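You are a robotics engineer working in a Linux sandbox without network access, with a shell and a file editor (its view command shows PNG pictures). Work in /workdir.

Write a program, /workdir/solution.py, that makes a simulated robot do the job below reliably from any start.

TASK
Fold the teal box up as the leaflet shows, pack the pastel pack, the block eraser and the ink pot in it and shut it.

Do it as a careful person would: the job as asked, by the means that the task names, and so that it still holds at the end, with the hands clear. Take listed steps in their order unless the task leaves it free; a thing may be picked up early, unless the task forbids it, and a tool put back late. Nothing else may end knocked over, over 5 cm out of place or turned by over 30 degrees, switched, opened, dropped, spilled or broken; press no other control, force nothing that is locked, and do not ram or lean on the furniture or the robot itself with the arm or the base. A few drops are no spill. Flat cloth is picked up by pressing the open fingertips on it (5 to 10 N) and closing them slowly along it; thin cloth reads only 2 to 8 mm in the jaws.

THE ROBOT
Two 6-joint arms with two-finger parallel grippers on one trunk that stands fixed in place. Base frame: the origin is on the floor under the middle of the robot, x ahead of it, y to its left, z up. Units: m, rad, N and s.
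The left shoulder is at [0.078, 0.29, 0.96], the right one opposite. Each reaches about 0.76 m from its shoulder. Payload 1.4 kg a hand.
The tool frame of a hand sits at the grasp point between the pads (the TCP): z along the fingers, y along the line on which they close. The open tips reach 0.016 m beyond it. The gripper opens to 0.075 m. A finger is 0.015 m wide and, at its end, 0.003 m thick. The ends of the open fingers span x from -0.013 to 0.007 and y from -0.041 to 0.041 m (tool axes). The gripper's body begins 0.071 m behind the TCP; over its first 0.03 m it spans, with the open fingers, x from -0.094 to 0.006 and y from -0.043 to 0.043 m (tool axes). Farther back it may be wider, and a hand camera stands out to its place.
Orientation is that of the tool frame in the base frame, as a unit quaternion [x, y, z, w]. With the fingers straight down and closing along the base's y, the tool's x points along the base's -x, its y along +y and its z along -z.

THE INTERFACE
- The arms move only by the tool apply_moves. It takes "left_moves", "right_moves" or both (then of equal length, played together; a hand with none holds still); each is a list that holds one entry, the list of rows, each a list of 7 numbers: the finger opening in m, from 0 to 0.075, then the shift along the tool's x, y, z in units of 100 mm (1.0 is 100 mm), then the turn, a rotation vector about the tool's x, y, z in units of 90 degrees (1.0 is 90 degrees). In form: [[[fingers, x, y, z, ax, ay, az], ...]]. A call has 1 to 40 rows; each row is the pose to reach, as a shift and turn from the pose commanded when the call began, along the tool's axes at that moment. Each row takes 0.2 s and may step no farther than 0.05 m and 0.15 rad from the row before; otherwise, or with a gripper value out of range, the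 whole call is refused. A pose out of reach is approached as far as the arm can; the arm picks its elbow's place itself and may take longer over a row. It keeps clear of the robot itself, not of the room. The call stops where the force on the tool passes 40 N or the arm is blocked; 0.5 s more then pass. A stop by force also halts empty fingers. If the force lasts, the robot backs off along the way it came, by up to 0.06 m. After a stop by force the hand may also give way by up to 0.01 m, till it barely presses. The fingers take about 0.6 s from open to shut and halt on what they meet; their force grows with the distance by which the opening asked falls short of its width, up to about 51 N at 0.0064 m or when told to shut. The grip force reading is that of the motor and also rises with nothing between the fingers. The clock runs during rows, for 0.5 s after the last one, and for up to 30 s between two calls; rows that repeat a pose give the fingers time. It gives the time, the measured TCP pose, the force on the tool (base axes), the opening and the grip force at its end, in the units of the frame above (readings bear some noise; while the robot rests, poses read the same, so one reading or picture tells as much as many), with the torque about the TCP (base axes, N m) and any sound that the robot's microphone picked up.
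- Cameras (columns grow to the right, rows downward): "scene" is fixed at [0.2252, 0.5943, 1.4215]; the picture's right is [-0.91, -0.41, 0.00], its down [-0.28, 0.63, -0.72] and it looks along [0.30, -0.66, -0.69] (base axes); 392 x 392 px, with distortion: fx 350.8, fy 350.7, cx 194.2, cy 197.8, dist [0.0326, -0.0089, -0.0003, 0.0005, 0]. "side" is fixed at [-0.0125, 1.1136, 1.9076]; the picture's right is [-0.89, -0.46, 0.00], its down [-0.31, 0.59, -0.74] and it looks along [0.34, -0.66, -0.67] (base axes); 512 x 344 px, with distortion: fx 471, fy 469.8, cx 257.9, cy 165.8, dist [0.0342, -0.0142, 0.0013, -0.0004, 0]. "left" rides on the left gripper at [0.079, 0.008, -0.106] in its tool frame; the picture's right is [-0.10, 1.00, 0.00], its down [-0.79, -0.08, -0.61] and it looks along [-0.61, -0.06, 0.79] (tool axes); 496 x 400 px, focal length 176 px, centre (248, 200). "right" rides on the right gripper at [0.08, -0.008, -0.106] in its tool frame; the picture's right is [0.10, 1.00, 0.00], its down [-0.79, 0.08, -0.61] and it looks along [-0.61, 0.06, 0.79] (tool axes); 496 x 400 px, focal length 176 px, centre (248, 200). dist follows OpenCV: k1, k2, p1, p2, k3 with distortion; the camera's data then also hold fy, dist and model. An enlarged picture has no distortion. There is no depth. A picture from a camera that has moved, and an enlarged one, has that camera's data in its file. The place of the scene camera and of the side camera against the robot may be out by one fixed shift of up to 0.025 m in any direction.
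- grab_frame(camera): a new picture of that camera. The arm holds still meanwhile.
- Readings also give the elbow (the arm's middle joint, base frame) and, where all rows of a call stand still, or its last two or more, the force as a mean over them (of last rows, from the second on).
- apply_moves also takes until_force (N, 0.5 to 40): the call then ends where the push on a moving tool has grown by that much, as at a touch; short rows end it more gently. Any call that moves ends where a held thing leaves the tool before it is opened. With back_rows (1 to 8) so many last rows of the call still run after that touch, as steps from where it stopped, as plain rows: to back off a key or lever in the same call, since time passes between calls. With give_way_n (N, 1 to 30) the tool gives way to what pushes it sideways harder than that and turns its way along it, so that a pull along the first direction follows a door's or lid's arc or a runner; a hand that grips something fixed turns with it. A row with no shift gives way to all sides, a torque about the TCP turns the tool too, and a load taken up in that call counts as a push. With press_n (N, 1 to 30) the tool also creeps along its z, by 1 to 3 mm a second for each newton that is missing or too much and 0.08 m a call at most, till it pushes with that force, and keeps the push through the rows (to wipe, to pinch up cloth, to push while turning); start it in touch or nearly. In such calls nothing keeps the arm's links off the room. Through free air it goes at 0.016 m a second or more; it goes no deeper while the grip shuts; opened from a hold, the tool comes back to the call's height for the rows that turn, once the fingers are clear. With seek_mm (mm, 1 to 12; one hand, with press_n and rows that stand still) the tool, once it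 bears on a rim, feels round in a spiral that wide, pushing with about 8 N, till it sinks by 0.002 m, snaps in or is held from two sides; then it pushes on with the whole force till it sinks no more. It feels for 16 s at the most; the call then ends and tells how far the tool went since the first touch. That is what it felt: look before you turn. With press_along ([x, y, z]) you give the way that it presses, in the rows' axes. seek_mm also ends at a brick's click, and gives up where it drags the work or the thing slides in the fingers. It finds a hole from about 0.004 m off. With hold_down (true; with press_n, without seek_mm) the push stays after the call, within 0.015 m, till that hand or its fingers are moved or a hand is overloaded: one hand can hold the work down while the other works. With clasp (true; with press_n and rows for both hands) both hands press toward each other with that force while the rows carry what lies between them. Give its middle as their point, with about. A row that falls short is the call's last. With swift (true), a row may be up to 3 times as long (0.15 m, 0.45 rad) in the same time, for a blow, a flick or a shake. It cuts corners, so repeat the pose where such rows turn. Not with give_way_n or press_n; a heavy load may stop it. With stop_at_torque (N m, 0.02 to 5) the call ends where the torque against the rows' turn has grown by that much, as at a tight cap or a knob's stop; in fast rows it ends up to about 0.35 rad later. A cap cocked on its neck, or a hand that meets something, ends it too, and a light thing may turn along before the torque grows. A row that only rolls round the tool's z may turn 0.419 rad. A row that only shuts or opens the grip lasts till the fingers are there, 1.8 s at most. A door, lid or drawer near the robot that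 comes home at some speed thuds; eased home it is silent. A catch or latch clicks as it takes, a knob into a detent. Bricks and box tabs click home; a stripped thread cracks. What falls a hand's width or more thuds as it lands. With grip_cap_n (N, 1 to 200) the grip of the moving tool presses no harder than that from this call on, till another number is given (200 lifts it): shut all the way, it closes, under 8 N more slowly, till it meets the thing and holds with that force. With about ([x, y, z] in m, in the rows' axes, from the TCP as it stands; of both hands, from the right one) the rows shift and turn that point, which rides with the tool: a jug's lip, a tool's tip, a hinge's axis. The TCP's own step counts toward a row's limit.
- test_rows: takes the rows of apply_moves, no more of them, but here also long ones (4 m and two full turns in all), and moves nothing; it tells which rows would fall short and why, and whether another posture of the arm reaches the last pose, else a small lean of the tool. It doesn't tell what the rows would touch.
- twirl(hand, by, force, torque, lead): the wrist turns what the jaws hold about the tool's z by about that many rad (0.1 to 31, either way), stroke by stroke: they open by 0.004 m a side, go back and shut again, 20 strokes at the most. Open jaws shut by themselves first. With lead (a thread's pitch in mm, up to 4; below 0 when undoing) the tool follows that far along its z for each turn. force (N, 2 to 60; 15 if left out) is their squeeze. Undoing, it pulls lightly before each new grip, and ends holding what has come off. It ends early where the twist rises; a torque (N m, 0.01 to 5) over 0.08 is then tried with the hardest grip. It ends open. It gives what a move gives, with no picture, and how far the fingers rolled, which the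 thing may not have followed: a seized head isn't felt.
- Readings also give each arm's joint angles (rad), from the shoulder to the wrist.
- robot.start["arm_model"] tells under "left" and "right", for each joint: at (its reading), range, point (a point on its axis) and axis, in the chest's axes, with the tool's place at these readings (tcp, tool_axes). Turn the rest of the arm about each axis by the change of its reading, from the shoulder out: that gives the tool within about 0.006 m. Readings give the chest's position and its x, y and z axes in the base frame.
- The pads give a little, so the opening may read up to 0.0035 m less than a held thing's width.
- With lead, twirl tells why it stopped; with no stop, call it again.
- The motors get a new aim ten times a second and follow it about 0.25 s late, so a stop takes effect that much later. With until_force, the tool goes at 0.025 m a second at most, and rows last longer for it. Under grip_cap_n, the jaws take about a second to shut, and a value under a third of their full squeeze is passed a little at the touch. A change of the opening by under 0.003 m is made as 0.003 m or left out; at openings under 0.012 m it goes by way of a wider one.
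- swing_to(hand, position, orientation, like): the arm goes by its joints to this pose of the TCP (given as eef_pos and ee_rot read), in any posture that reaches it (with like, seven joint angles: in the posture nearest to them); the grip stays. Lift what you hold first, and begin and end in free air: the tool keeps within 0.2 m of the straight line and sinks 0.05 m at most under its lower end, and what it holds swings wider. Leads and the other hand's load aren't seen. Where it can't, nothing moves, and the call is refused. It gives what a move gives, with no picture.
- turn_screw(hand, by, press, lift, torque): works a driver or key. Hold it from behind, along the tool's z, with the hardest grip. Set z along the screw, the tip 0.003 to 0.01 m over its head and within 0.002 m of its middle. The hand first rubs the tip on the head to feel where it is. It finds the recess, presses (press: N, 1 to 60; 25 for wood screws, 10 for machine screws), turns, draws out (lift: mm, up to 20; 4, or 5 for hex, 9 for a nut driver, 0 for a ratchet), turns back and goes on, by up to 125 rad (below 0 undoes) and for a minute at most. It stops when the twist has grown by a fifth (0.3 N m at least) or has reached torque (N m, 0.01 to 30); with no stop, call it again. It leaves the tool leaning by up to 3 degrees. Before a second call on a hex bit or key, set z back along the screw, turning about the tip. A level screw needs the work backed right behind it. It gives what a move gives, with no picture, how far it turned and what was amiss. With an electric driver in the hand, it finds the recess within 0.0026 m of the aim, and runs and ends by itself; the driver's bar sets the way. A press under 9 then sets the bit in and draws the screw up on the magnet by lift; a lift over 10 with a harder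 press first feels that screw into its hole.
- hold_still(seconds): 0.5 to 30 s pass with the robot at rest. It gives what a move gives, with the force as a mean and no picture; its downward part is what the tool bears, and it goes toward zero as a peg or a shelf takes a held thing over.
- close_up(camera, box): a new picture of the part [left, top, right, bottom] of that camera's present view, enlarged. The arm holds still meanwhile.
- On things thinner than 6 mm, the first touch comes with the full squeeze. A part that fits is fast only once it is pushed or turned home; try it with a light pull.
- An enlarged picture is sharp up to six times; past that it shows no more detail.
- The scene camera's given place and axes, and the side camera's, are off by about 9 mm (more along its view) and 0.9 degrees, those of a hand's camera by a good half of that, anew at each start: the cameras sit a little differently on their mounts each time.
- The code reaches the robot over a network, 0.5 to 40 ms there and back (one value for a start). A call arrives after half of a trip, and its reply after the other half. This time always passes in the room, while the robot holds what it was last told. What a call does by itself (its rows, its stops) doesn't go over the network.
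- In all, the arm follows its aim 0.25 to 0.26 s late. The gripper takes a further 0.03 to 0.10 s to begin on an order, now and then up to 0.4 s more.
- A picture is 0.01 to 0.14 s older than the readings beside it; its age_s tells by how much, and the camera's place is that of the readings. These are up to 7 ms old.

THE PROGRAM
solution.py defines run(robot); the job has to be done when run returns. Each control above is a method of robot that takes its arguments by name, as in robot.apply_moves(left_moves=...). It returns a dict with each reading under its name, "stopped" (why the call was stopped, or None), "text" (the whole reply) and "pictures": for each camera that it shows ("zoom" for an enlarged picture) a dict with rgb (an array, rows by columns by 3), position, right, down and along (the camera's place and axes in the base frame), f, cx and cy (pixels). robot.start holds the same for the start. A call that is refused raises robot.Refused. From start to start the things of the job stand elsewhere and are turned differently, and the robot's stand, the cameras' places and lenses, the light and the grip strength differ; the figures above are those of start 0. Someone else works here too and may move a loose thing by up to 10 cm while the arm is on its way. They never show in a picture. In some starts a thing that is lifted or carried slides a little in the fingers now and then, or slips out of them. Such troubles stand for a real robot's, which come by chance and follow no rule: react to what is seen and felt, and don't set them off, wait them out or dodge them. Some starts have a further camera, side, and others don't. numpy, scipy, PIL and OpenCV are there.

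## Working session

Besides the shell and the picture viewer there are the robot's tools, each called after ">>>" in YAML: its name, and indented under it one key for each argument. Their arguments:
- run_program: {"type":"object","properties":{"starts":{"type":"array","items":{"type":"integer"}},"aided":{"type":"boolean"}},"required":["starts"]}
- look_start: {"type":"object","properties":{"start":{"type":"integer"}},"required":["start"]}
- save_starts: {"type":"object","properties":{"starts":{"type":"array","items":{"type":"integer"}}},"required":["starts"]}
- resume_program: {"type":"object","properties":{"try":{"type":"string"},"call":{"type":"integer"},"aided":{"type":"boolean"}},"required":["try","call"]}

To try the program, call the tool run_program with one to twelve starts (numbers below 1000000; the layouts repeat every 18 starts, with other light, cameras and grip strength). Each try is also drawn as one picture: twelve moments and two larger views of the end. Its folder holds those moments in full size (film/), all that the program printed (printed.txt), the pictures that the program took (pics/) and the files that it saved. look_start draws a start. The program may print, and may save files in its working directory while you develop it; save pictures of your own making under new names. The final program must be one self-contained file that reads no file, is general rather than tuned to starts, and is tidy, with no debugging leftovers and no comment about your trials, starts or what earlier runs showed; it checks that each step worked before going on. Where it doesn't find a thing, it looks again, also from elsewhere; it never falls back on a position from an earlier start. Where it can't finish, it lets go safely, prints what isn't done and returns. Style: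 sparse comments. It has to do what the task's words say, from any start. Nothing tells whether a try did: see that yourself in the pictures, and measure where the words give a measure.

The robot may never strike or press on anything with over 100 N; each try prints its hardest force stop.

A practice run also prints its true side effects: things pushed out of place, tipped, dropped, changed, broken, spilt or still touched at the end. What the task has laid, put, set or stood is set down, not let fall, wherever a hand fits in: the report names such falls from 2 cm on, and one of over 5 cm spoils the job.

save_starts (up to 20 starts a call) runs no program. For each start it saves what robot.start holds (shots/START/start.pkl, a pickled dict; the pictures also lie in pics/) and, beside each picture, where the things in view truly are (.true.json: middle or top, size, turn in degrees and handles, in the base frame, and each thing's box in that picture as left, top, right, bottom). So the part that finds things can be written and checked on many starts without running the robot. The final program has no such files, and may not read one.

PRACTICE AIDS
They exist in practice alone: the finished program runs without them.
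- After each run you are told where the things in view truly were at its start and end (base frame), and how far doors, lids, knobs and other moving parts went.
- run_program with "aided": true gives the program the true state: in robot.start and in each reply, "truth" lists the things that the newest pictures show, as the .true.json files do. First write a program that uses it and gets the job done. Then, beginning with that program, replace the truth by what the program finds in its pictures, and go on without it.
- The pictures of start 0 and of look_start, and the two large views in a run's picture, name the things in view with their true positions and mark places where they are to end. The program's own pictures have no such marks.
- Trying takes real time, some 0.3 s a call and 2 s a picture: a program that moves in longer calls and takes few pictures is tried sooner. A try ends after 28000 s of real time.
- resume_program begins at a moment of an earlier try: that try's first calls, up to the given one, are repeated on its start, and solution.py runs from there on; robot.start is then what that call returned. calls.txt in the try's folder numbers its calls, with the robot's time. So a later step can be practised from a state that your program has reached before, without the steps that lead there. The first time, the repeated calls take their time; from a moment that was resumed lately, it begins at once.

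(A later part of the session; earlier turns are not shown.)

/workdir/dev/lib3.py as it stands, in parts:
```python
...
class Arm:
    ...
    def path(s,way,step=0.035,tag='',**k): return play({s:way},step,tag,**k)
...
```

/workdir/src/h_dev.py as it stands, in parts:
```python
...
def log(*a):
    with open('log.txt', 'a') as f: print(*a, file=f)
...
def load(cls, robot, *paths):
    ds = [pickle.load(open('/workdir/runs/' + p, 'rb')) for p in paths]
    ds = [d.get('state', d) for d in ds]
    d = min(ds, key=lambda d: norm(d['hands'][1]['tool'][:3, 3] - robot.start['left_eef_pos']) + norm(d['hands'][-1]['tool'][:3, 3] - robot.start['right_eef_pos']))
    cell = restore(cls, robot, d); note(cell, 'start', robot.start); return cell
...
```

```bash
cd /workdir && cut -c1-210 runs/054_start0/log.txt
```

```text
0 look l 353 0.98 | box 0.411 0.104 5 t0
0 spot l pack 0.83 5,-217,145 err 2,-2,6
0 spot l eraser 0.90 -109,-218,33 err 2,-3,0
0 spot l pot 0.00 
0 spot r pack 0.89 4,-215,140 err 0,0,1
0 spot r eraser 0.89 -109,-215,33 err 2,0,-0
0 spot r pot 0.69 210,-180,-5 err -3,-1,13
begun 415,105,742 edge 0.230
5 look r 217 0.90 | 
6 hold r@-4,-45,-2 e-4,0,-5 f0,4,-21 g0 | 
lift left side pitch 0
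9 look l 211 0.85 | 
18 look r 199 0.91 | LS 24
lift left side pitch 0
25 over l@0,81,27 e0,1,1 f1,-4,-2 g41 | LS 129
28 look r 160 0.90 LS 82(79) | LS 79
MARK 00 28 t58 {'LS': 79}
berth 360,110 0.0 cost 0.000 excess 0.099
33 look l 221 0.94 | 
38 look l 231 0.92 | box 0.355 0.113 3 t0
42 look l 213 0.91 | 
43 hold l@-1,48,1 e-1,3,-2 f0,-5,-21 g0 | 
lift right side pitch 0
47 look r 168 0.87 | 
58 look l 159 0.91 | RS 45
lift right side pitch 0
66 over r@-2,-80,25 e-2,0,-1 f0,4,-2 g40 | RS 129
69 look l 148 0.89 LS 81(78) RS 82(79) | RS 79
MARK 01 69 t128 {'LS': 78, 'RS': 79}
MARK 02 69 t128 {'LS': 78, 'RS': 79}
73 look l 196 0.96 RS 82(79) | box 0.355 0.111 3 t0
74 hold l@-12,49,1 e-2,4,-2 f0,-1,-20 g0 | 
plan right back ear 0,150 (80, 1, 0)
79 look r 120 0.84 | 
82 rolled r@34,-91,22 e-1,-1,-2 f0,0,0 g4 | RS 81 RBE 146
86 look r 289 0.90 | RS 78 RBE 84
MARK 03 86 t167 {'LS': 78, 'RS': 78, 'RBE': 84}
plan right front ear 20,150 (80, -1, -12)
89 look r 86 0.72 | 
91 rolled r@-38,-89,23 e-3,1,-1 f0,0,0 g5 | RFE 143 RS 80
95 look r 212 0.89 LS 81(78) | RFE 86 RS 77
MARK 04 95 t192 {'RFE': 86, 'LS': 78, 'RS': 77, 'RBE': 84}
99 look r 173 0.91 | 
100 hold r@-10,-48,-3 e0,-3,-6 f0,0,-18 g0 | 
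plan left back ear 0,125 (80, -1, 0)
102 look l 147 0.94 | 
104 rolled l@46,83,26 e2,1,-1 f0,0,1 g4 | LS 77 LBE 120
108 look l 335 0.94 | LBE 64
plan left back ear 85,150 (80, 1, 0)
111 look l 174 0.92 | 
114 rolled l@28,86,27 e-1,-1,0 f0,0,-1 g4 | box 0.356 0.111 2 t0 LBE 146
118 look l 189 0.89 | LS 79 LBE 86
MARK 05 118 t247 {'RFE': 86, 'LS': 79, 'RS': 77, 'LBE': 86, 'RBE': 84}
plan left front ear 0,100 (80, -1, 12)
121 look l 162 0.87 | 
126 rolled l@-56,70,30 e-2,0,1 f1,-1,-2 g4 | LFE 96
130 look l 263 0.88 | LFE 51 LS 77
plan left front ear 71,150 (80, 1, 0)
135 look l 221 0.91 | 
138 rolled l@-35,89,25 e0,-2,0 f0,0,0 g5 | LFE 146 LS 81
142 look l 286 0.90 | LFE 86 LS 76
MARK 06 142 t297 {'LFE': 86, 'RFE': 86, 'LS': 76, 'RS': 77, 'LBE': 86, 'RBE': 84}
plan rock (-1, 8) 62.0 0.06
149 look r 184 0.86 | 
152 rocked r@-1,-95,61 e-5,10,2 f3,0,-1 g2 | box 0.378 0.121 2 t60 top 1 front 60
156 look r 184 0.84 | box 0.357 0.109 2 t0 front 31 inner 1
158 look r 204 0.91 | 
160 clamp r@13,-99,20 e1,2,-1 f0,2,-14 g2 | box 0.358 0.110 1 t0 RS 90
163 look l 197 0.94 | 
168 look l 317 0.91 | front 50
171 look l 276 0.90 | 
179 low l@-40,58,13 e1,-2,1 f0,0,-3 g28 | box 0.359 0.114 1 t0 top 96 front 88 inner 55 LFE 90 RFE 90 LS 90
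180 pinch l@-57,57,12 e-1,-3,4 f1,0,-5 g8 | top 70 front 90 inner 110 LS 88
   >> 182 stopped in row 2 (right hand): the force on the tool passed its limit at 60 N (the readings are from after the stop); the commanded pose is now the measured one
182 !! roll in the front wall: a move was cut short  | top 71 inner 109
   >> 185 stopped in row 2 (left hand): the held thing left the tool; the commanded pose is now the measured one
191 look l 302 0.85 LS 77(81) RS 84(81) top 31(50) inner 69(61) | box 0.358 0.116 0 t0 top 50 front 52 inner 61 LFE 86 RFE 85 LS 81 RS 81
195 look r 139 0.63 LS 77(81) RS 83(81) top 32(50) inner 69(61) | 
197 clamp r@13,-100,19 e1,2,-2 f0,2,-14 g2 | box 0.359 0.113 0 t0 RFE 87 RS 90
200 look l 285 0.88 top 34(50) inner 74(61) | 
205 low l@-73,64,13 e-32,4,1 f4,0,-9 g30 | top 61 front 28 inner 48 LFE 65 RFE 86 LS 79
206 pinch l@-84,64,20 e-28,4,12 f5,-1,-19 g15 | top 65 front 35 inner -2 LFE 55 LS 64
206 low l@-84,64,20 e-28,4,12 f5,-1,-19 g15 | 
207 pinch l@-75,62,25 e-19,2,17 f5,-2,-23 g12 | box 0.360 0.114 -1 t0 top 44 front 55 inner 2 LFE 67 RFE 87 LS 57
207 low l@-75,62,25 e-19,2,17 f5,-2,-23 g12 | 
208 pinch l@-61,60,16 e-5,0,8 f2,-1,-10 g8 | box 0.360 0.114 0 t0 top 12 front 82 inner 7 LFE 85 RFE 89 LS 62
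215 press r@-70,-95,5 e-9,-25,-43 f-3,-2,-3 g0 l@-59,60,17 e-3,0,9 f2,-1,-14 g7 | box 0.355 0.110 -5 t0 top 4 front 87 inner 4 LFE 88 RS 69
216 again r@-74,-99,4 e-13,-29,-44 f-2,-2,-3 g0 l@-51,58,17 e5,-2,9 f1,-1,-11 g7 | box 0.357 0.102 -9 t1 top -1 front 89 inner 8 LS 61 RS 67
217 again r@-74,-100,4 e-13,-30,-44 f-2,-2,-3 g0 l@-54,58,17 e2,-2,9 f1,-1,-12 g6 | box 0.356 0.103 -8 t0 top -3 inner 9 LFE 89
218 again r@-75,-100,4 e-14,-30,-44 f-2,-2,-3 g0 l@-57,58,17 e-1,-2,9 f2,-1,-12 g6 | box 0.354 0.104 -7 t0 inner 6
222 look l 187 0.49 LS 80(63) RS 89(66) front 65(50) top 44(25) inner 54(33) | box 0.367 0.111 -1 t0 top 25 front 50 inner 33 LFE 86 RFE 86 LS 63
222 !! roll in the front wall: the box is not seen where it should be  | 
226 look l 254 0.69 LS 76(63) RS 90(66) front 47(50) top 52(25) inner 9(33) | 
berth 350,110 0.0 cost 0.000 excess 0.040
231 look l 262 0.66 LS 76(63) RS 84(66) top 52(25) inner 8(33) | 
236 look l 333 0.86 RS 81(66) top 50(25) inner 9(33) | box 0.340 0.109 2 t0 LS 75
242 look r 156 0.71 RS 80(66) top 50(25) inner 9(33) | 
246 clamp r@10,-100,20 e-2,1,-1 f1,2,-14 g2 | RFE 87 RS 90
248 look l 336 0.88 top 50(25) inner 10(33) | 
254 low l@-59,66,5 e-18,6,-7 f1,0,2 g28 | top 16 front 6 inner 25 LFE 70 RFE 86
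255 pinch l@-62,61,7 e-6,1,-1 f0,0,1 g2 | front 22 LFE 90
261 press r@-71,-101,2 e-10,-31,-46 f0,-3,0 g0 l@-63,61,6 e-7,1,-2 f0,0,-2 g3 | box 0.332 0.104 -1 t0 LFE 93 RFE 61 RS 65
262 again r@-72,-103,2 e-11,-33,-46 f0,-3,0 g0 l@-63,63,5 e-7,3,-3 f0,0,-1 g2 | box 0.332 0.100 -1 t0 RFE 65
263 again r@-72,-103,2 e-11,-33,-46 f0,-3,0 g0 l@-63,63,5 e-7,3,-3 f0,0,0 g2 | box 0.332 0.100 -2 t0
264 again r@-72,-103,2 e-11,-33,-46 f0,-3,0 g0 l@-63,63,5 e-7,3,-3 f0,0,0 g2 | RFE 66
268 look l 286 0.77 RS 91(65) RFE 85(68) front 35(22) top 0(16) inner 0(25) | box 0.314 0.106 3 t0 LFE 87 RFE 68
berth 350,110 0.0 cost 0.000 excess 0.032
271 look l 166 0.62 RS 91(65) RFE 85(68) front 31(22) top -1(16) inner -0(25) | 
278 look l 174 0.61 RS 91(65) RFE 85(68) front 25(22) top -1(16) inner -0(25) | box 0.340 0.113 2 t0
282 look r 125 0.52 RS 91(65) RFE 85(68) front 26(22) top -1(16) inner -0(25) | 
282 !! roll in the front wall: the box is not seen where it should be  | 
286 look l 219 0.69 RS 91(65) RFE 85(68) front 25(22) top -1(16) inner -0(25) | 
berth 360,110 0.0 cost 0.000 excess 0.014
290 look l 180 0.64 RS 91(65) RFE 85(68) top -0(16) inner -0(25) | 
295 look l 174 0.62 RS 90(65) RFE 85(68) top 0(16) inner -0(25) | box 0.350 0.114 2 t0 LS 76
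300 look r 128 0.52 RS 90(65) RFE 85(68) top 0(16) inner -0(25) | 
302 clamp r@14,-95,19 e2,6,-2 f0,2,-15 g2 | box 0.351 0.119 1 t0 front 13 RFE 73 RS 89
305 look l 161 0.81 RFE 85(74) front 24(13) top 1(16) inner 0(25) | 
310 look l 296 0.85 RFE 84(76) top 1(25) inner 0(32) | top 25 front 14 inner 32 RFE 76
plan rock (1, 8) 62.0 0.09
318 look l 203 0.81 RS 85(79) front 15(22) top 1(25) inner 0(32) | box 0.350 0.117 1 t0 front 22 RS 79
321 rocked l@33,100,59 e-3,-6,0 f2,1,-1 g2 | box 0.409 0.112 3 t60 front 60 RFE 80 LS 72
325 look l 219 0.84 top 1(25) inner 0(32) | box 0.349 0.115 1 t0 front 32 LFE 86 LS 76
TROUBLE could not roll in the front wall 325 
```

```bash
cd /workdir && cat > dev/lg.sh <<'EOF'
#!/bin/bash
# lg.sh run start [from-mark] : terse log
f=/workdir/runs/$1_start$2/log.txt
if [ -n "$3" ]; then sed -n "/^MARK $3/,\$p" $f; else cat $f; fi | grep -v -E '^[0-9]+ look [lr] [0-9]+ (0\.[789][0-9]|1\.00) \| $' | grep -v -E '^(lift|0 spot)' | cut -c1-${W:-190}
EOF
chmod +x dev/lg.sh; dev/lg.sh 054 1 06 | head -90
```

```text
MARK 06 135 t300 {'LFE': 85, 'RFE': 84, 'RS': 77, 'LS': 78, 'RBE': 83, 'LBE': 87}
berth 390,110 0.0 cost 0.030 excess 0.045
144 look l 229 0.86 | box 0.392 0.114 2 t0
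plan rock (-1, 8) 62.0 0.03
152 rocked r@-33,-99,58 e-7,7,-1 f2,0,-1 g2 | box 0.377 0.122 4 t59 front 59
156 look r 192 0.81 | box 0.396 0.116 2 t0 inner 1 top 1 front 31
berth 360,110 0.0 cost 0.000 excess 0.035
167 look l 220 0.86 | box 0.364 0.116 2 t0
173 clamp r@13,-99,18 e1,2,-3 f0,2,-14 g2 | RFE 87 RS 90
177 look l 180 0.93 RFE 84(87) | 
182 look l 284 0.88 | front 47
194 low l@-37,57,14 e4,-3,2 f0,0,-3 g28 | box 0.365 0.120 2 t0 inner 57 top 94 front 88 LFE 90 RFE 90 LS 90
195 pinch l@-55,57,14 e1,-3,6 f1,0,-6 g8 | box 0.366 0.120 1 t0 inner 110 top 70 front 90 LS 88
   >> 200 heard: click, click
200 press r@-64,-72,43 e-3,-2,-5 f0,-1,-18 g0 l@-55,57,13 e1,-3,5 f1,0,-9 g9 | inner 100 top 81
201 again r@-63,-72,43 e-2,-2,-5 f0,-1,-18 g0 l@-57,58,11 e-1,-2,3 f1,0,-6 g9 | box 0.364 0.121 2 t0 inner 92 top 88
205 look l 231 0.90 inner 89(92) | box 0.367 0.121 2 t0 top 87
MARK 07 205 t427 {'inner': 92, 'top': 87, 'front': 89, 'LFE': 90, 'RFE': 90, 'RS': 89, 'LS': 89, 'RBE': 83, 'LBE': 87}
berth 312,90 0.0 cost 0.000 excess 0.096
209 look l 138 0.78 inner 89(92) | 
214 look l 139 0.76 inner 89(92) | box 0.317 0.095 2 t0
219 look r 133 0.88 inner 89(92) | 
220 hold r@157,-42,-7 e-5,3,-10 f1,4,-18 g0 | 
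223 look l 108 0.89 inner 89(92) | 
232 look r 111 0.83 inner 89(92) | LW 18
239 over l@161,73,16 e-1,-3,2 f1,-2,-4 g41 | LW 145
242 look r 106 0.85 inner 89(92) LW 94(89) | LW 89
MARK 08 242 t500 {'inner': 92, 'top': 87, 'front': 89, 'LFE': 90, 'RFE': 90, 'RS': 89, 'LS': 89, 'RBE': 83, 'LBE': 87, 'LW': 89}
246 look l 118 0.89 inner 89(92) | 
247 hold l@161,43,-1 e-1,-2,-4 f0,-4,-21 g0 | 
250 look r 97 0.80 RBE 86(83) inner 89(92) | 
257 look l 101 0.82 RBE 87(83) inner 89(92) | RW 3
260 look r 101 0.75 RBE 87(83) inner 89(92) | 
266 look l 105 0.88 RBE 87(83) inner 89(92) | RW 17
273 over r@167,-73,15 e5,4,1 f-2,2,-3 g40 | RW 149
276 look l 102 0.83 RBE 87(83) inner 89(92) RW 87(91) | RW 91
MARK 09 276 t574 {'inner': 92, 'top': 87, 'front': 89, 'LFE': 90, 'RFE': 90, 'RS': 89, 'LS': 89, 'RBE': 83, 'LBE': 87, 'RW': 91, 'LW': 89}
280 look r 178 0.75 RBE 86(83) top 89(87) inner 89(92) RW 87(91) | 
281 hold r@-38,-64,1 e-4,-6,-2 f0,1,-21 g0 | 
plan back (5, 56)
284 look l 101 0.93 RBE 86(83) top 89(87) inner 89(92) RW 88(91) | 
287 raised l@48,106,112 e7,9,10 f2,-3,-6 g3 | box 0.272 0.090 8 t32 back 12 lid 11 LW 92
291 look l 11 0.11 RBE 86(83) LBE 89(87) top 89(87) inner 89(92) LW 75(89) RW 88(91) back 66(-2) | box 0.272 0.089 6 t31 back -2 lid -2 LW 89
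291 !! raise the back wall: the box is not seen where it should be  | 
297 look l 237 0.84 LBE 89(87) top 89(87) inner 89(92) | box 0.265 0.086 8 t0 back -0 lid 0
berth 323,100 0.0 cost 0.000 excess 0.248
302 look l 148 0.87 top 89(87) inner 89(92) | 
307 look l 160 0.88 top 89(87) inner 89(92) | box 0.323 0.101 2 t0 LS 89
313 look r 197 0.82 top 89(87) inner 89(92) | 
314 hold r@-41,-61,-1 e-7,-3,-4 f0,-1,-18 g0 | 
plan back (5, 56)
317 look l 112 0.89 top 89(87) inner 89(92) | 
320 raised l@51,105,114 e10,8,13 f0,-2,-5 g3 | box 0.281 0.095 7 t32 back 13 lid 12 LW 93
324 look l 19 0.16 RBE 83(79) top 89(87) inner 89(92) back 64(-2) | box 0.281 0.092 4 t38 RBE 79 back -2 lid -2 LW 89
324 !! raise the back wall: the box is not seen where it should be  | 
330 look l 81 0.31 RBE 82(65) top 89(87) inner 89(92) back 30(-0) | box 0.269 0.030 16 t0 RBE 65 back -0 lid 0
ap=0.075))
    ~~~~~~~^^^^^^^^^^^^^^^^^^^^^^^^^^^^^^^^^^^^^^^^
  File "solution.py", line 511, in go
    return self.cell.play({self: stops}, **options)
           ~~~~~~~~~~~~~~^^^^^^^^^^^^^^^^^^^^^^^^^^
  File "solution.py", line 672, in play
    count = max(hand.rows_for(stop) for hand, stop in zip(ways, stops))
  File "solution.py", line 672, in <genexpr>
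    count = max(hand.rows_for(stop) for hand, stop in zip(ways, stops))
                ~~~~~~~~~~~~~^^^^^^
  File "solution.py", line 471, in rows_for
    to, axes = self.place(stop['q'], self.gap)[:2] if 'q' in stop else (stop.get('p', p), stop.get('R', R))
               ~~~~~~~~~~^^^^^^^^^^^^^^^^^^^^^
  File "solution.py", line 437, in place
    p, R, J = self.chain.forward(q + self.cell.offset(self))
                                 ~~^~~~~~~~~~~~~~~~~~~~~~~~
TypeError: unsupported operand type(s) for +: 'NoneType' and 'float'
```

```bash
cd /workdir && dev/lg.sh 054 15 06 | head -130
```

```text
MARK 06 136 t292 {'LFE': 86, 'RFE': 85, 'LS': 76, 'RS': 76, 'LBE': 87, 'RBE': 84}
plan rock (1, 8) 62.0 0.06
142 look l 227 0.82 RS 79(76) | 
145 rocked l@-7,98,50 e-11,-8,-9 f2,2,1 g2 | box 0.366 0.099 -8 t34 front 34 top 1 inner 1 LS 80
149 look l 223 0.90 | box 0.369 0.103 -6 t0 front 13 LS 76
berth 360,110 0.0 cost 0.000 excess 0.022
157 look l 224 0.90 LBE 89(87) | box 0.359 0.104 -2 t0 LS 77
plan rock (-1, 8) 62.0 0.06
165 rocked r@-2,-100,57 e-6,6,-2 f2,0,0 g2 | box 0.380 0.106 -3 t60 front 58
169 look r 197 0.86 | box 0.362 0.103 -4 t0 front 30
173 clamp r@13,-101,19 e1,0,-2 f0,2,-15 g2 | RFE 86 RS 90
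181 look l 353 0.88 | front 48
192 low l@-41,58,12 e0,-2,0 f0,0,-2 g28 | box 0.362 0.107 -4 t0 front 88 top 93 inner 59 LFE 90 RFE 90 LS 89
193 pinch l@-57,58,12 e-1,-2,4 f1,0,-5 g8 | box 0.364 0.107 -4 t0 front 90 top 69 inner 111
   >> 200 heard: click, click
200 press r@-60,-73,43 e1,-3,-5 f0,-1,-17 g0 l@-57,58,11 e-1,-2,3 f1,0,-7 g9 | top 81 inner 100 RS 89
201 again r@-60,-73,43 e1,-3,-5 f0,-1,-17 g0 l@-58,58,9 e-2,-2,1 f0,0,-5 g8 | top 85 inner 95
205 look l 262 0.90 top 89(84) inner 89(95) | box 0.366 0.107 -4 t0 top 84
MARK 07 205 t418 {'front': 89, 'top': 84, 'inner': 95, 'LFE': 90, 'RFE': 90, 'LS': 89, 'RS': 89, 'LBE': 86, 'RBE': 84}
berth 312,90 0.0 cost 0.000 excess 0.071
208 look l 128 0.80 top 89(84) inner 89(95) | 
213 look l 125 0.80 top 89(84) inner 89(95) | box 0.314 0.091 0 t0
219 look r 125 0.90 top 89(84) inner 89(95) | 
220 hold r@156,-46,-2 e-6,-1,-5 f1,4,-20 g0 | 
224 look l 139 0.92 top 89(84) inner 89(95) | 
233 look r 103 0.92 LBE 90(86) top 89(84) inner 89(95) | LW 11
241 over l@163,71,17 e1,-5,4 f1,-2,-4 g38 | LW 140
244 look r 103 0.91 LBE 91(86) top 89(84) inner 89(95) LW 82(85) | LW 85
254 over l@163,81,7 e1,7,-1 f-1,-6,-3 g39 | LW 143
257 look r 100 0.88 LBE 91(86) top 89(84) inner 89(95) LW 85(88) | LW 88
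MARK 08 257 t522 {'front': 89, 'top': 84, 'inner': 95, 'LFE': 90, 'RFE': 90, 'LS': 89, 'RS': 89, 'LBE': 86, 'RBE': 84, 'LW': 88}
berth 312,110 0.0 cost 0.008 excess 0.027
262 look l 120 0.78 LBE 91(86) top 89(84) inner 89(95) | 
271 look l 131 0.85 LBE 91(86) top 89(84) inner 89(95) | box 0.308 0.105 -2 t0
275 look l 121 0.94 LBE 91(86) top 89(84) inner 89(95) | 
276 hold l@161,43,-2 e-1,-2,-5 f0,-4,-20 g0 | 
279 look r 98 0.90 LBE 91(86) top 89(84) inner 89(95) | 
286 look l 100 0.88 LBE 91(86) top 89(84) inner 89(95) | 
289 look r 90 0.87 LBE 91(86) top 89(84) inner 89(95) | 
   >> 293 stopped in row 3 (right hand): the arm was blocked; the commanded pose is now the measured one
293 !! fold in the right wing: a move was cut short  | 
301 look l 306 0.84 top 89(84) inner 89(95) RW 31(0) | 
berth 320,110 0.0 cost 0.008 excess 0.018
305 look l 98 0.66 top 89(84) inner 89(95) RW 30(0) | 
310 look l 106 0.66 top 89(84) inner 89(95) RW 30(0) | box 0.321 0.105 -2 t0
313 look l 102 0.77 top 89(84) inner 89(95) RW 30(0) | 
314 hold l@160,45,-3 e-2,0,-6 f0,-4,-20 g0 | 
320 over r@165,-80,11 e3,-4,-2 f0,1,0 g40 | 
323 look l 104 0.91 top 89(84) inner 89(95) | 
326 look r 82 0.81 top 89(84) inner 89(95) | 
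337 look l 101 0.89 top 89(84) inner 89(95) | 
342 look r 95 0.86 top 89(84) inner 89(95) | 
350 look l 103 0.91 top 89(84) inner 89(95) LW 91(88) | RW 1
353 look r 96 0.87 top 89(84) inner 89(95) | 
365 look l 103 0.88 top 89(84) inner 89(95) | RW 5
368 look r 96 0.90 top 89(84) inner 89(95) | 
379 look l 96 0.89 top 89(84) inner 89(95) LW 91(88) RW 55(50) | RW 50
394 over r@161,-80,12 e-1,-4,-1 f0,6,-3 g40 | RW 139
397 look l 93 0.86 top 89(84) inner 89(95) | RW 94
MARK 09 397 t775 {'front': 89, 'top': 84, 'inner': 95, 'LFE': 90, 'RFE': 90, 'LS': 89, 'RS': 89, 'LBE': 86, 'RBE': 84, 'LW': 88, 'RW': 94}
401 look r 201 0.80 top 89(84) inner 89(95) | 
402 hold r@-37,-65,2 e-3,-7,-1 f0,1,-21 g0 | 
plan back (5, 56)
404 look l 132 0.95 top 89(84) inner 89(95) | 
407 raised l@34,103,95 e-7,6,-6 f-1,-1,0 g3 | box 0.315 0.108 2 t0 back 85 LBE 89 RBE 89 lid 4
411 look l 102 0.80 top 89(84) inner 89(95) | box 0.317 0.108 1 t0 back 43 LBE 87 RBE 87 lid 0
MARK 10 411 t818 {'front': 89, 'top': 84, 'inner': 95, 'LFE': 90, 'RFE': 90, 'LS': 89, 'RS': 89, 'back': 43, 'LBE': 87, 'RBE': 87, 'LW': 88, 'RW': 94}
plan flap -25 40 147 0
415 look l 231 0.87 top 89(84) inner 89(95) | 
419 straddled l@188,15,117 e0,0,1 f0,0,0 g66 | 
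   >> 420 stopped in row 8 (left hand): the held thing left the tool; the commanded pose is now the measured one
421 forked l@188,14,116 e-1,-1,0 f0,0,-2 g4 | box 0.315 0.106 1 t0 back 38 lid 2 flap 38
422 rolled l@181,19,90 e-15,4,-9 f2,0,-1 g4 | box 0.294 0.114 0 t11 flap 66
   >> 423 stopped in row 4 (left hand): the held thing left the tool; the commanded pose is now the measured one
424 rolled l@191,22,42 e-15,7,-24 f0,0,2 g4 | box 0.305 0.117 0 t29 flap 116
425 rolled l@198,20,11 e-11,5,-28 f-2,1,3 g4 | box 0.309 0.120 -2 t21 back 22 lid -0 flap 149
429 look l 275 0.83 RBE 83(86) top 89(84) inner 89(95) back 32(34) flap 87(84) | box 0.313 0.108 1 t0 back 34 flap 84
MARK 11 429 t860 {'front': 89, 'top': 84, 'inner': 95, 'LFE': 90, 'RFE': 90, 'LS': 89, 'RS': 89, 'back': 34, 'LBE': 86, 'RBE': 86, 'LW': 88, 'RW': 94, 'flap': 84}
berth 365,100 0.0 cost 0.000 excess 0.053
433 look l 96 0.67 top 89(84) inner 89(95) lid 2(-1) flap 87(84) | 
438 look l 123 0.87 top 89(84) inner 89(95) lid 2(-1) | box 0.360 0.095 0 t0
plan pastel pack 6 45 13/0 75/0
442 look r 167 0.79 top 89(84) inner 89(95) lid 2(-1) | 
442 spot r pack 0.92 -56,-178,103 err -1,-1,-0
plan pastel pack 6 45 13/0 75/0
446 took r@-52,-179,0 e4,-1,-2 f0,1,0 g45 | 
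447 over r@11,-37,64 e3,3,1 f-1,-1,-1 g45 | 
448 look r 178 0.90 top 89(84) inner 89(95) lid 2(-1) | 
452 put r@8,-37,3 e0,3,-2 f0,-1,-2 g45 | 
456 look r 230 0.79 top 89(84) inner 89(95) | box 0.363 0.094 0 t0
456 spot r pack 0.92 5,-41,165 err 1,1,0
MARK 12 456 t913 {'front': 89, 'top': 84, 'inner': 95, 'LFE': 90, 'RFE': 90, 'LS': 89, 'RS': 89, 'back': 35, 'LBE': 86, 'RBE': 86, 'LW': 88, 'RW': 94, 'flap': 84}
plan block eraser 6 28 30/12 60/12
458 look r 149 0.77 top 89(84) inner 89(95) | 
458 spot r eraser 0.91 92,-207,122 err 2,1,1
plan block eraser 6 28 32/12 60/12
464 took r@90,-210,1 e-2,-3,-1 f0,0,-2 g27 | 
465 over r@27,38,65 e2,8,2 f-1,-2,-4 g27 | 
466 look r 77 0.95 top 89(84) inner 89(95) | 
471 put r@22,29,10 e-3,-1,5 f1,1,-5 g27 | 
475 look r 183 0.87 top 89(84) inner 89(95) | 
475 spot r eraser 0.86 17,26,152 err 1,3,2
MARK 13 475 t944 {'front': 89, 'top': 84, 'inner': 95, 'LFE': 90, 'RFE': 90, 'LS': 89, 'RS': 89, 'back': 35, 'LBE': 86, 'RBE': 86, 'LW': 88, 'RW': 94, 'flap': 84}
plan ink pot 6 34 -8/16 0/16
477 look r 90 0.97 top 89(84) inner 89(95) | 
477 spot r pot 0.76 159,-176,77 err -4,-1,9
plan ink pot 6 34 77/20 0/20
482 look r 130 0.67 top 89(84) inner 89(95) | 
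482 spot r pot 0.79 164,-180,16 err 1,-5,38
plan ink pot 6 34 16/16 0/16
487 look r 111 0.87 top 89(84) inner 89(95) | 
487 spot r pot 0.70 158,-177,83 err -5,-2,15
plan ink pot 6 34 83/16 0/16
492 look r 147 0.76 top 89(84) inner 89(95) | 
492 spot r pot 0.76 166,-179,33 err 3,-4,-35
492 !! pack the ink pot: the ink pot was not reached  | 
496 look l 137 0.40 top 89(84) inner 89(95) back 32(35) | 
ap=0.075))
    ~~~~~~~^^^^^^^^^^^^^^^^^^^^^^^^^^^^^^^^^^^^^^^^
  File "solution.py", line 511, in go
    return self.cell.play({self: stops}, **options)
           ~~~~~~~~~~~~~~^^^^^^^^^^^^^^^^^^^^^^^^^^
  File "solution.py", line 672, in play
    count = max(hand.rows_for(stop) for hand, stop in zip(ways, stops))
  File "solution.py", line 672, in <genexpr>
    count = max(hand.rows_for(stop) for hand, stop in zip(ways, stops))
                ~~~~~~~~~~~~~^^^^^^
  File "solution.py", line 471, in rows_for
    to, axes = self.place(stop['q'], self.gap)[:2] if 'q' in stop else (stop.get('p', p), stop.get('R', R))
               ~~~~~~~~~~^^^^^^^^^^^^^^^^^^^^^
```

```bash
cd /workdir && sed -i 's/| cut -c1/| sed -E "s\/ (top|inner) 89\\([0-9]+\\)\/\/g" | grep -v -E "^[0-9]+ look [lr] [0-9]+ (0\\.[789][0-9]|1\\.00)( [LR]BE [0-9]+\\([0-9]+\\))* \\| \$" | cut -c1/' dev/lg.sh && cat dev/lg.sh && echo ==4 && W=170 dev/lg.sh 054 4 06 | head -75
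```

```text
#!/bin/bash
# lg.sh run start [from-mark] : terse log
f=/workdir/runs/$1_start$2/log.txt
if [ -n "$3" ]; then sed -n "/^MARK $3/,\$p" $f; else cat $f; fi | grep -v -E '^[0-9]+ look [lr] [0-9]+ (0\.[789][0-9]|1\.00) \| $' | grep -v -E '^(lift|0 spot)' | sed -E "s/ (top|inner) 89\([0-9]+\)//g" | grep -v -E "^[0-9]+ look [lr] [0-9]+ (0\.[789][0-9]|1\.00)( [LR]BE [0-9]+\([0-9]+\))* \| $" | cut -c1-${W:-190}
==4
MARK 06 200 t414 {'RFE': 85, 'LFE': 87, 'RS': 77, 'LS': 76, 'RBE': 86, 'LBE': 84}
berth 430,130 0.0 cost 0.078 excess 0.114
211 look l 224 0.90 | box 0.432 0.119 -1 t0
plan rock (-1, 8) 62.0 0
223 rocked r@-84,-98,56 e-26,7,-3 f13,5,-11 g2 | box 0.355 0.127 6 t56 RS 80
227 look r 189 0.69 | box 0.432 0.123 0 t0 RS 77
plan rock (-1, 8) 62.0 0
238 rocked r@-64,-103,66 e-7,3,7 f10,5,-9 g2 | box 0.378 0.123 5 t46 front 14 RS 79
242 look r 176 0.79 RS 77(73) front 12(0) | box 0.439 0.132 4 t0 front 0 RS 73
berth 430,130 0.0 cost 0.078 excess 0.025
246 look l 210 0.82 RS 76(73) front 11(0) | 
251 look l 220 0.91 | box 0.434 0.123 0 t0
plan rock (-1, 8) 62.0 0
259 rocked r@-60,-101,64 e-2,6,5 f4,2,-3 g2 | box 0.396 0.126 0 t61 front 55
263 look r 179 0.71 | box 0.434 0.120 -1 t0 LFE 86 front 27 RS 75
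berth 390,110 0.0 cost 0.030 excess 0.052
274 look l 186 0.88 | box 0.397 0.103 0 t0
279 clamp r@12,-100,20 e0,2,-1 f0,2,-15 g2 | box 0.396 0.105 0 t0 RS 90
287 look l 276 0.86 front 44(48) | RFE 87 inner 1 LFE 87 top 1 front 48
298 low l@-38,57,13 e3,-3,1 f0,1,-2 g28 | box 0.398 0.108 -1 t0 RFE 90 inner 55 LFE 90 top 96 front 88 LS 90
299 pinch l@-55,57,13 e1,-3,5 f1,0,-5 g9 | inner 110 top 70 front 90 LS 88
   >> 306 heard: click, click
306 press r@-61,-72,45 e0,-2,-3 f0,0,-19 g0 l@-55,57,12 e1,-3,4 f0,0,-7 g9 | inner 100 top 81
307 again r@-60,-72,44 e1,-2,-4 f0,0,-18 g0 l@-58,58,10 e-2,-2,2 f0,0,-5 g9 | box 0.397 0.109 0 t0 inner 90 top 91
311 look l 229 0.92 | box 0.402 0.109 0 t0 top 89
MARK 07 311 t618 {'RFE': 90, 'inner': 90, 'LFE': 90, 'top': 89, 'front': 89, 'RS': 89, 'LS': 89, 'RBE': 86, 'LBE': 84}
berth 312,90 0.0 cost 0.009 excess 0.096
323 look l 130 0.86 | box 0.317 0.085 1 t0
330 hold r@159,-44,0 e-3,1,-3 f1,4,-21 g0 | 
344 look r 92 0.84 LW 48(45) | LW 45
354 over l@163,75,14 e1,-2,0 f0,-4,-3 g41 | LW 144
357 look r 88 0.81 LW 87(90) | LW 90
MARK 08 357 t696 {'RFE': 90, 'inner': 90, 'LFE': 90, 'top': 89, 'front': 89, 'RS': 89, 'LS': 89, 'RBE': 86, 'LBE': 84, 'LW': 90}
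362 look l 117 0.84 RBE 88(86) | box 0.316 0.084 0 t0
363 hold l@160,43,-4 e-2,-2,-7 f0,-3,-19 g0 | 
378 look l 103 0.90 RBE 89(86) | RW 10
388 over r@161,-69,18 e-1,7,5 f2,2,-4 g40 | RW 148
391 look l 101 0.89 RBE 90(86) RW 86(91) | RW 91
MARK 09 391 t765 {'RFE': 90, 'inner': 90, 'LFE': 90, 'top': 89, 'front': 89, 'RS': 89, 'LS': 89, 'RBE': 86, 'LBE': 84, 'LW': 90, 'RW': 91}
berth 355,100 0.0 cost 0.040 excess 0.085
397 look l 117 0.81 RBE 88(86) LBE 86(84) RW 87(91) | 
403 look l 121 0.75 | box 0.354 0.089 -2 t0
408 hold r@-74,-113,-48 e-40,-55,-51 f0,-1,1 g0 | box 0.284 0.025 20 t47 RBE 55 back -2
plan back (5, 56)
411 look l 4 0.03 RBE 87(50) | box 0.281 0.016 24 t47 RBE 50
411 !! raise the back wall: the box is not seen where it should be  | 
417 look l 0 0.00 RBE 87(6) | box 0.222 -0.442 -37 t78 RBE 6 back 0
ap=0.075))
    ~~~~~~~^^^^^^^^^^^^^^^^^^^^^^^^^^^^^^^^^^^^^^^^
  File "solution.py", line 511, in go
    return self.cell.play({self: stops}, **options)
           ~~~~~~~~~~~~~~^^^^^^^^^^^^^^^^^^^^^^^^^^
  File "solution.py", line 672, in play
    count = max(hand.rows_for(stop) for hand, stop in zip(ways, stops))
  File "solution.py", line 672, in <genexpr>
    count = max(hand.rows_for(stop) for hand, stop in zip(ways, stops))
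                ~~~~~~~~~~~~~^^^^^^
  File "solution.py", line 471, in rows_for
    to, axes = self.place(stop['q'], self.gap)[:2] if 'q' in stop else (stop.get('p', p), stop.get('R', R))
               ~~~~~~~~~~^^^^^^^^^^^^^^^^^^^^^
  File "solution.py", line 437, in place
    p, R, J = self.chain.forward(q + self.cell.offset(self))
                                 ~~^~~~~~~~~~~~~~~~~~~~~~~~
TypeError: unsupported operand type(s) for +: 'NoneType' and 'float'
```

```bash
cd /workdir && echo ==7 && W=170 dev/lg.sh 054 7 06 | head -40;  echo ==13 && W=170 dev/lg.sh 054 13 | head -110
```

```text
==7
MARK 06 156 t314 {'RFE': 85, 'RS': 77, 'LFE': 85, 'LS': 78, 'RBE': 86, 'LBE': 83}
plan rock (-1, 8) 62.0 0.06
165 look r 189 0.78 RS 81(77) | 
171 rocked r@8,-119,59 e4,-14,0 f7,1,-13 g2 | box 0.401 0.099 0 t62 front 59 top 2 inner 1 RS 80
175 look r 230 0.73 | box 0.360 0.127 6 t0 front 29
184 clamp r@7,-98,17 e-5,4,-4 f-2,-1,-37 g2 | box 0.357 0.125 7 t0 RS 91 LFE 84
194 look l 358 0.88 | front 46 RFE 88 LFE 85
berth 360,110 0.0 cost 0.000 excess 0.021
198 look l 180 0.59 RS 88(64) | box 0.395 0.129 0 t0 front 44 RFE 85 RS 64
204 look l 195 0.75 RS 83(64) | box 0.362 0.111 2 t0 LS 76
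210 look r 158 0.63 RS 83(64) | RW 1
215 clamp r@4,-102,0 e-8,-1,-21 f-2,-3,-31 g0 | box 0.357 0.100 1 t0 RS 65 RBE 82
220 look l 271 0.85 RS 84(65) RBE 86(82) | 
228 low l@-57,60,8 e-16,0,-4 f2,1,0 g27 | box 0.382 0.108 -11 t0 front 92 top 6 inner 5 RFE 95 LFE 98
229 pinch l@-66,58,8 e-10,-2,0 f1,1,-1 g0 | front 90 top 5 RFE 91 LFE 90 LS 75
236 press r@-72,-97,19 e-11,-27,-29 f-4,0,-34 g0 l@-79,66,5 e-23,6,-3 f2,0,-4 g0 | box 0.413 0.091 -19 t0 front 53 top 3 inner 3 RFE 100 RS 53 LFE 85
237 again r@-77,-103,9 e-16,-33,-39 f-4,-1,-29 g0 l@-76,64,3 e-20,4,-5 f1,0,0 g0 | box 0.421 0.088 -19 t0 front 48 top 1 inner 1 RFE 86 RS 64
238 again r@-77,-103,8 e-16,-33,-40 f-4,-1,-29 g0 l@-69,62,4 e-13,2,-4 f0,1,0 g0 | box 0.428 0.086 -20 t0
239 again r@-77,-103,8 e-16,-33,-40 f-4,-1,-29 g0 l@-68,61,4 e-12,0,-4 f0,1,0 g0 | box 0.431 0.086 -20 t0
243 look l 23 0.09 RS 84(64) RBE 86(82) front 76(48) top 46(0) inner 35(0) | box 0.458 0.079 -24 t0
243 !! roll in the front wall: the box is not seen where it should be  | 
247 look l 277 0.84 RS 72(64) RBE 86(82) front 34(48) top 39(0) inner 69(0) | 
berth 368,110 0.0 cost 0.000 excess 0.240
252 look l 163 0.52 RS 72(64) front 36(48) top 40(0) inner 70(0) | 
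252 !! roll in the front wall: the box is not seen where it should be  | 
256 look l 202 0.83 RS 71(64) RBE 86(82) front 32(48) top 39(0) inner 69(0) | 
berth 350,110 0.0 cost 0.000 excess 0.252
259 look l 174 0.49 RS 71(64) RBE 86(82) front 32(48) top 40(0) inner 73(0) | 
259 !! roll in the front wall: the box is not seen where it should be  | 
TROUBLE the left hand does not reach 259 
==13
0 look l 349 0.95 | box 0.392 0.167 -18 t0
begun 399,175,742 edge 0.190
5 hold l@-5,47,6 e-5,2,3 f1,-6,-23 g0 | 
22 look l 216 0.86 | RS 15
30 over r@-2,-78,29 e-2,2,3 f1,3,-3 g40 | RS 134
33 look l 197 0.84 | box 0.393 0.165 -18 t0 RFE -1 RS 80 RBE -1
MARK 00 33 t63 {'RFE': -1, 'RS': 80, 'RBE': -1}
berth 360,120 0.0 cost 0.005 excess 0.192
47 look r 198 0.93 | box 0.344 0.105 -1 t0
51 hold r@-2,-48,1 e-2,-3,-2 f0,5,-22 g0 | 
64 look r 149 0.93 | LS 17
74 over l@1,81,27 e1,1,0 f0,-7,-6 g40 | LFE -13 LS 141 LBE -13
77 look r 110 0.83 | LFE -8 LS 85 LBE -8
MARK 01 77 t134 {'LFE': -8, 'LS': 85, 'RFE': -1, 'RS': 80, 'LBE': -8, 'RBE': -1}
MARK 02 77 t134 {'LFE': -8, 'LS': 85, 'RFE': -1, 'RS': 80, 'LBE': -8, 'RBE': -1}
82 hold l@-15,46,5 e-5,1,2 f1,-1,-22 g0 | 
plan right back ear 0,150 (80, 1, 0)
   >> 91 stopped in row 15 (right hand): the held thing left the tool; the commanded pose is now the measured one
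92 rolled r@36,-94,22 e1,-3,-3 f-1,0,2 g5 | box 0.339 0.100 0 t0 RBE 142
96 look r 215 0.73 RBE 84(81) | box 0.338 0.103 2 t0 RS 78 RBE 81
MARK 03 96 t176 {'LFE': -8, 'LS': 85, 'RFE': -1, 'RS': 78, 'LBE': -8, 'RBE': 81}
berth 365,130 0.0 cost 0.008 excess 0.045
111 look l 163 0.80 | box 0.354 0.115 -1 t0
117 hold l@-14,40,5 e-4,-5,2 f1,-2,-43 g0 | 
plan right front ear 20,150 (80, -1, -12)
122 rolled r@-38,-91,24 e-3,0,0 f1,0,0 g4 | RFE 148 RS 82
126 look r 192 0.72 | RFE 88 RS 78
MARK 04 126 t236 {'LFE': -8, 'LS': 85, 'RFE': 88, 'RS': 78, 'LBE': -8, 'RBE': 81}
130 hold r@-11,-50,2 e-1,-5,-1 f0,1,-20 g0 | 
plan left back ear 0,125 (80, -1, 0)
140 rolled l@47,87,41 e3,5,14 f7,1,-24 g5 | box 0.356 0.115 -2 t0 LS 75 LBE 121
144 look l 354 0.82 | box 0.358 0.115 -3 t0 LBE 64
plan left back ear 87,150 (80, 1, 0)
154 rolled l@27,85,27 e-2,-2,0 f1,0,-18 g5 | box 0.359 0.116 -4 t0 LBE 145
   >> 156 stopped in row 4 (left hand): the held thing left the tool; the commanded pose is now the measured one
159 look l 179 0.84 | LS 69 LBE 86
MARK 05 159 t303 {'LFE': -8, 'LS': 69, 'RFE': 88, 'RS': 78, 'LBE': 86, 'RBE': 81}
plan left front ear 0,100 (80, -1, 12)
165 rolled l@-56,67,31 e-1,-3,2 f1,-1,-3 g4 | box 0.360 0.116 -3 t0 LFE 95 LS 75
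169 look l 288 0.90 RS 81(78) | box 0.361 0.117 -4 t0 LFE 50
plan left front ear 51,150 (80, 1, 0)
173 look l 271 0.93 RS 81(78) | 
176 rolled l@-35,87,25 e0,-4,0 f0,0,0 g5 | box 0.364 0.119 2 t0 LFE 138 LS 78
180 look l 290 0.90 | box 0.366 0.120 1 t0 LFE 82
MARK 06 180 t359 {'LFE': 82, 'LS': 77, 'RFE': 88, 'RS': 78, 'LBE': 86, 'RBE': 81}
plan rock (-1, 8) 62.0 0.06
195 rocked r@5,-118,60 e1,-13,1 f10,3,-15 g2 | box 0.407 0.106 -7 t61 front 48 top 6 inner 5 RS 77
199 look r 228 0.76 RBE 78(81) | box 0.375 0.125 1 t0 front 24 top 1 inner 1 RS 80
berth 360,120 0.0 cost 0.003 excess 0.033
209 look l 196 0.84 | box 0.350 0.114 -2 t0
220 clamp r@10,-100,20 e-2,2,-1 f-2,0,-38 g2 | box 0.350 0.115 -1 t0 RS 91
   >> 226 left hand out of reach, approached as far as the arm can: row 2 (row 2: the arm would meet the robot's body; short by 0.013 m and 0.017 rad)
226 !! roll in the front wall: a move was cut short  | 
234 look l 291 0.78 RS 93(81) | box 0.350 0.117 -1 t0 RS 81
239 look r 156 0.66 RS 85(81) | 
244 clamp r@11,-101,20 e-1,0,-1 f0,2,-14 g2 | box 0.352 0.113 -1 t0 RS 91
   >> 250 left hand out of reach, approached as far as the arm can: row 2 (row 2: the arm would meet the robot's body; short by 0.007 m and 0.0 rad)
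250 !! roll in the front wall: a move was cut short  | 
258 look l 295 0.79 RS 91(81) | box 0.351 0.117 -1 t0 RS 81
berth 350,120 0.0 cost 0.003 excess 0.020
263 look l 193 0.79 RS 87(81) front 21(24) | 
269 look l 193 0.79 RS 85(81) | box 0.339 0.113 -2 t0 LS 80
277 clamp r@13,-99,18 e1,2,-3 f0,2,-14 g2 | box 0.339 0.116 -2 t0 RS 91
   >> 278 left hand out of reach, approached as far as the arm can: row 14 (row 14: the arm would meet the robot's body; short by 0.009 m and 0.0 rad)
278 !! roll in the front wall: a move was cut short  | 
286 look l 306 0.84 | box 0.340 0.119 -2 t0 RS 81
293 clamp r@15,-99,21 e3,2,0 f0,2,-15 g2 | box 0.341 0.121 -3 t0 RS 90
   >> 294 left hand out of reach, approached as far as the arm can: row 15 (row 15: the arm would meet the robot's body; short by 0.01 m and 0.0 rad)
294 !! roll in the front wall: a move was cut short  | 
302 look l 326 0.85 | box 0.341 0.125 -3 t0 RS 81
berth 368,120 0.0 cost 0.003 excess 0.023
314 look l 198 0.81 | box 0.355 0.112 -2 t0
324 clamp r@10,-101,16 e-2,1,-5 f0,2,-13 g2 | box 0.357 0.112 -2 t0 RS 91
   >> 329 left hand out of reach, approached as far as the arm can: row 3 (row 3: the arm would meet the robot's body; short by 0.007 m and 0.0 rad)
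329 !! roll in the front wall: a move was cut short  | 
337 look l 292 0.80 RS 90(81) | box 0.357 0.116 -2 t0 RS 81
berth 350,120 0.0 cost 0.003 excess 0.021
342 look l 186 0.79 RS 86(81) front 20(23) | 
347 look l 191 0.80 | box 0.340 0.114 -2 t0 front 23 LS 82
352 clamp r@13,-101,19 e1,1,-2 f0,2,-15 g2 | box 0.341 0.115 -3 t0 LFE 81 RS 91
   >> 355 left hand out of reach, approached as far as the arm can: row 1 (row 1: the arm would meet the robot's body; short by 0.01 m and 0.035 rad)
355 !! roll in the front wall: a move was cut short  | 
363 look l 324 0.87 | box 0.341 0.117 -3 t0 RS 81
369 clamp r@13,-100,19 e1,2,-2 f0,2,-15 g2 | box 0.342 0.119 -3 t0 RS 91
   >> 370 left hand out of reach, approached as far as the arm can: row 15 (row 15: the arm would meet the robot's body; short by 0.011 m and 0.0 rad)
370 !! roll in the front wall: a move was cut short  | 
378 look l 328 0.88 | box 0.342 0.121 -3 t0 RS 81
TROUBLE could not roll in the front wall 379 
```

```bash
cd /workdir/runs/054_start15 && ls pics | tail -5; python3 - <<'EOF'
import cv2, numpy as np, pickle, sys
sys.path.insert(0,'/workdir')
a=cv2.imread('fit_496.jpg')
t=[]
for n in (477,482,487,492):
    d=pickle.load(open('spot_%d.pkl'%n,'rb')); im=d['rgb'][...,::-1]
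    f=im.astype(float); m=(f[...,2]>1.8*f[...,1])&(f[...,2]>70)
    m[:, :150]=0
    k,l,st,c=cv2.connectedComponentsWithStats(m.astype('u1'))
    i=1+np.argmin([np.hypot(*(c[j]-(248,230)))+1000*(st[j,4]<30) for j in range(1,k)])
    p=cv2.getRectSubPix(np.ascontiguousarray(im),(70,70),tuple(map(float,c[i])))
    t.append(cv2.resize(p,(248,248),interpolation=cv2.INTER_CUBIC))
cv2.imwrite('/workdir/tmp/a.png',np.vstack([a,np.hstack(t)]))
EOF
```

```text
540_right.png
545_right.json
545_right.png
549_left.json
549_left.png
```

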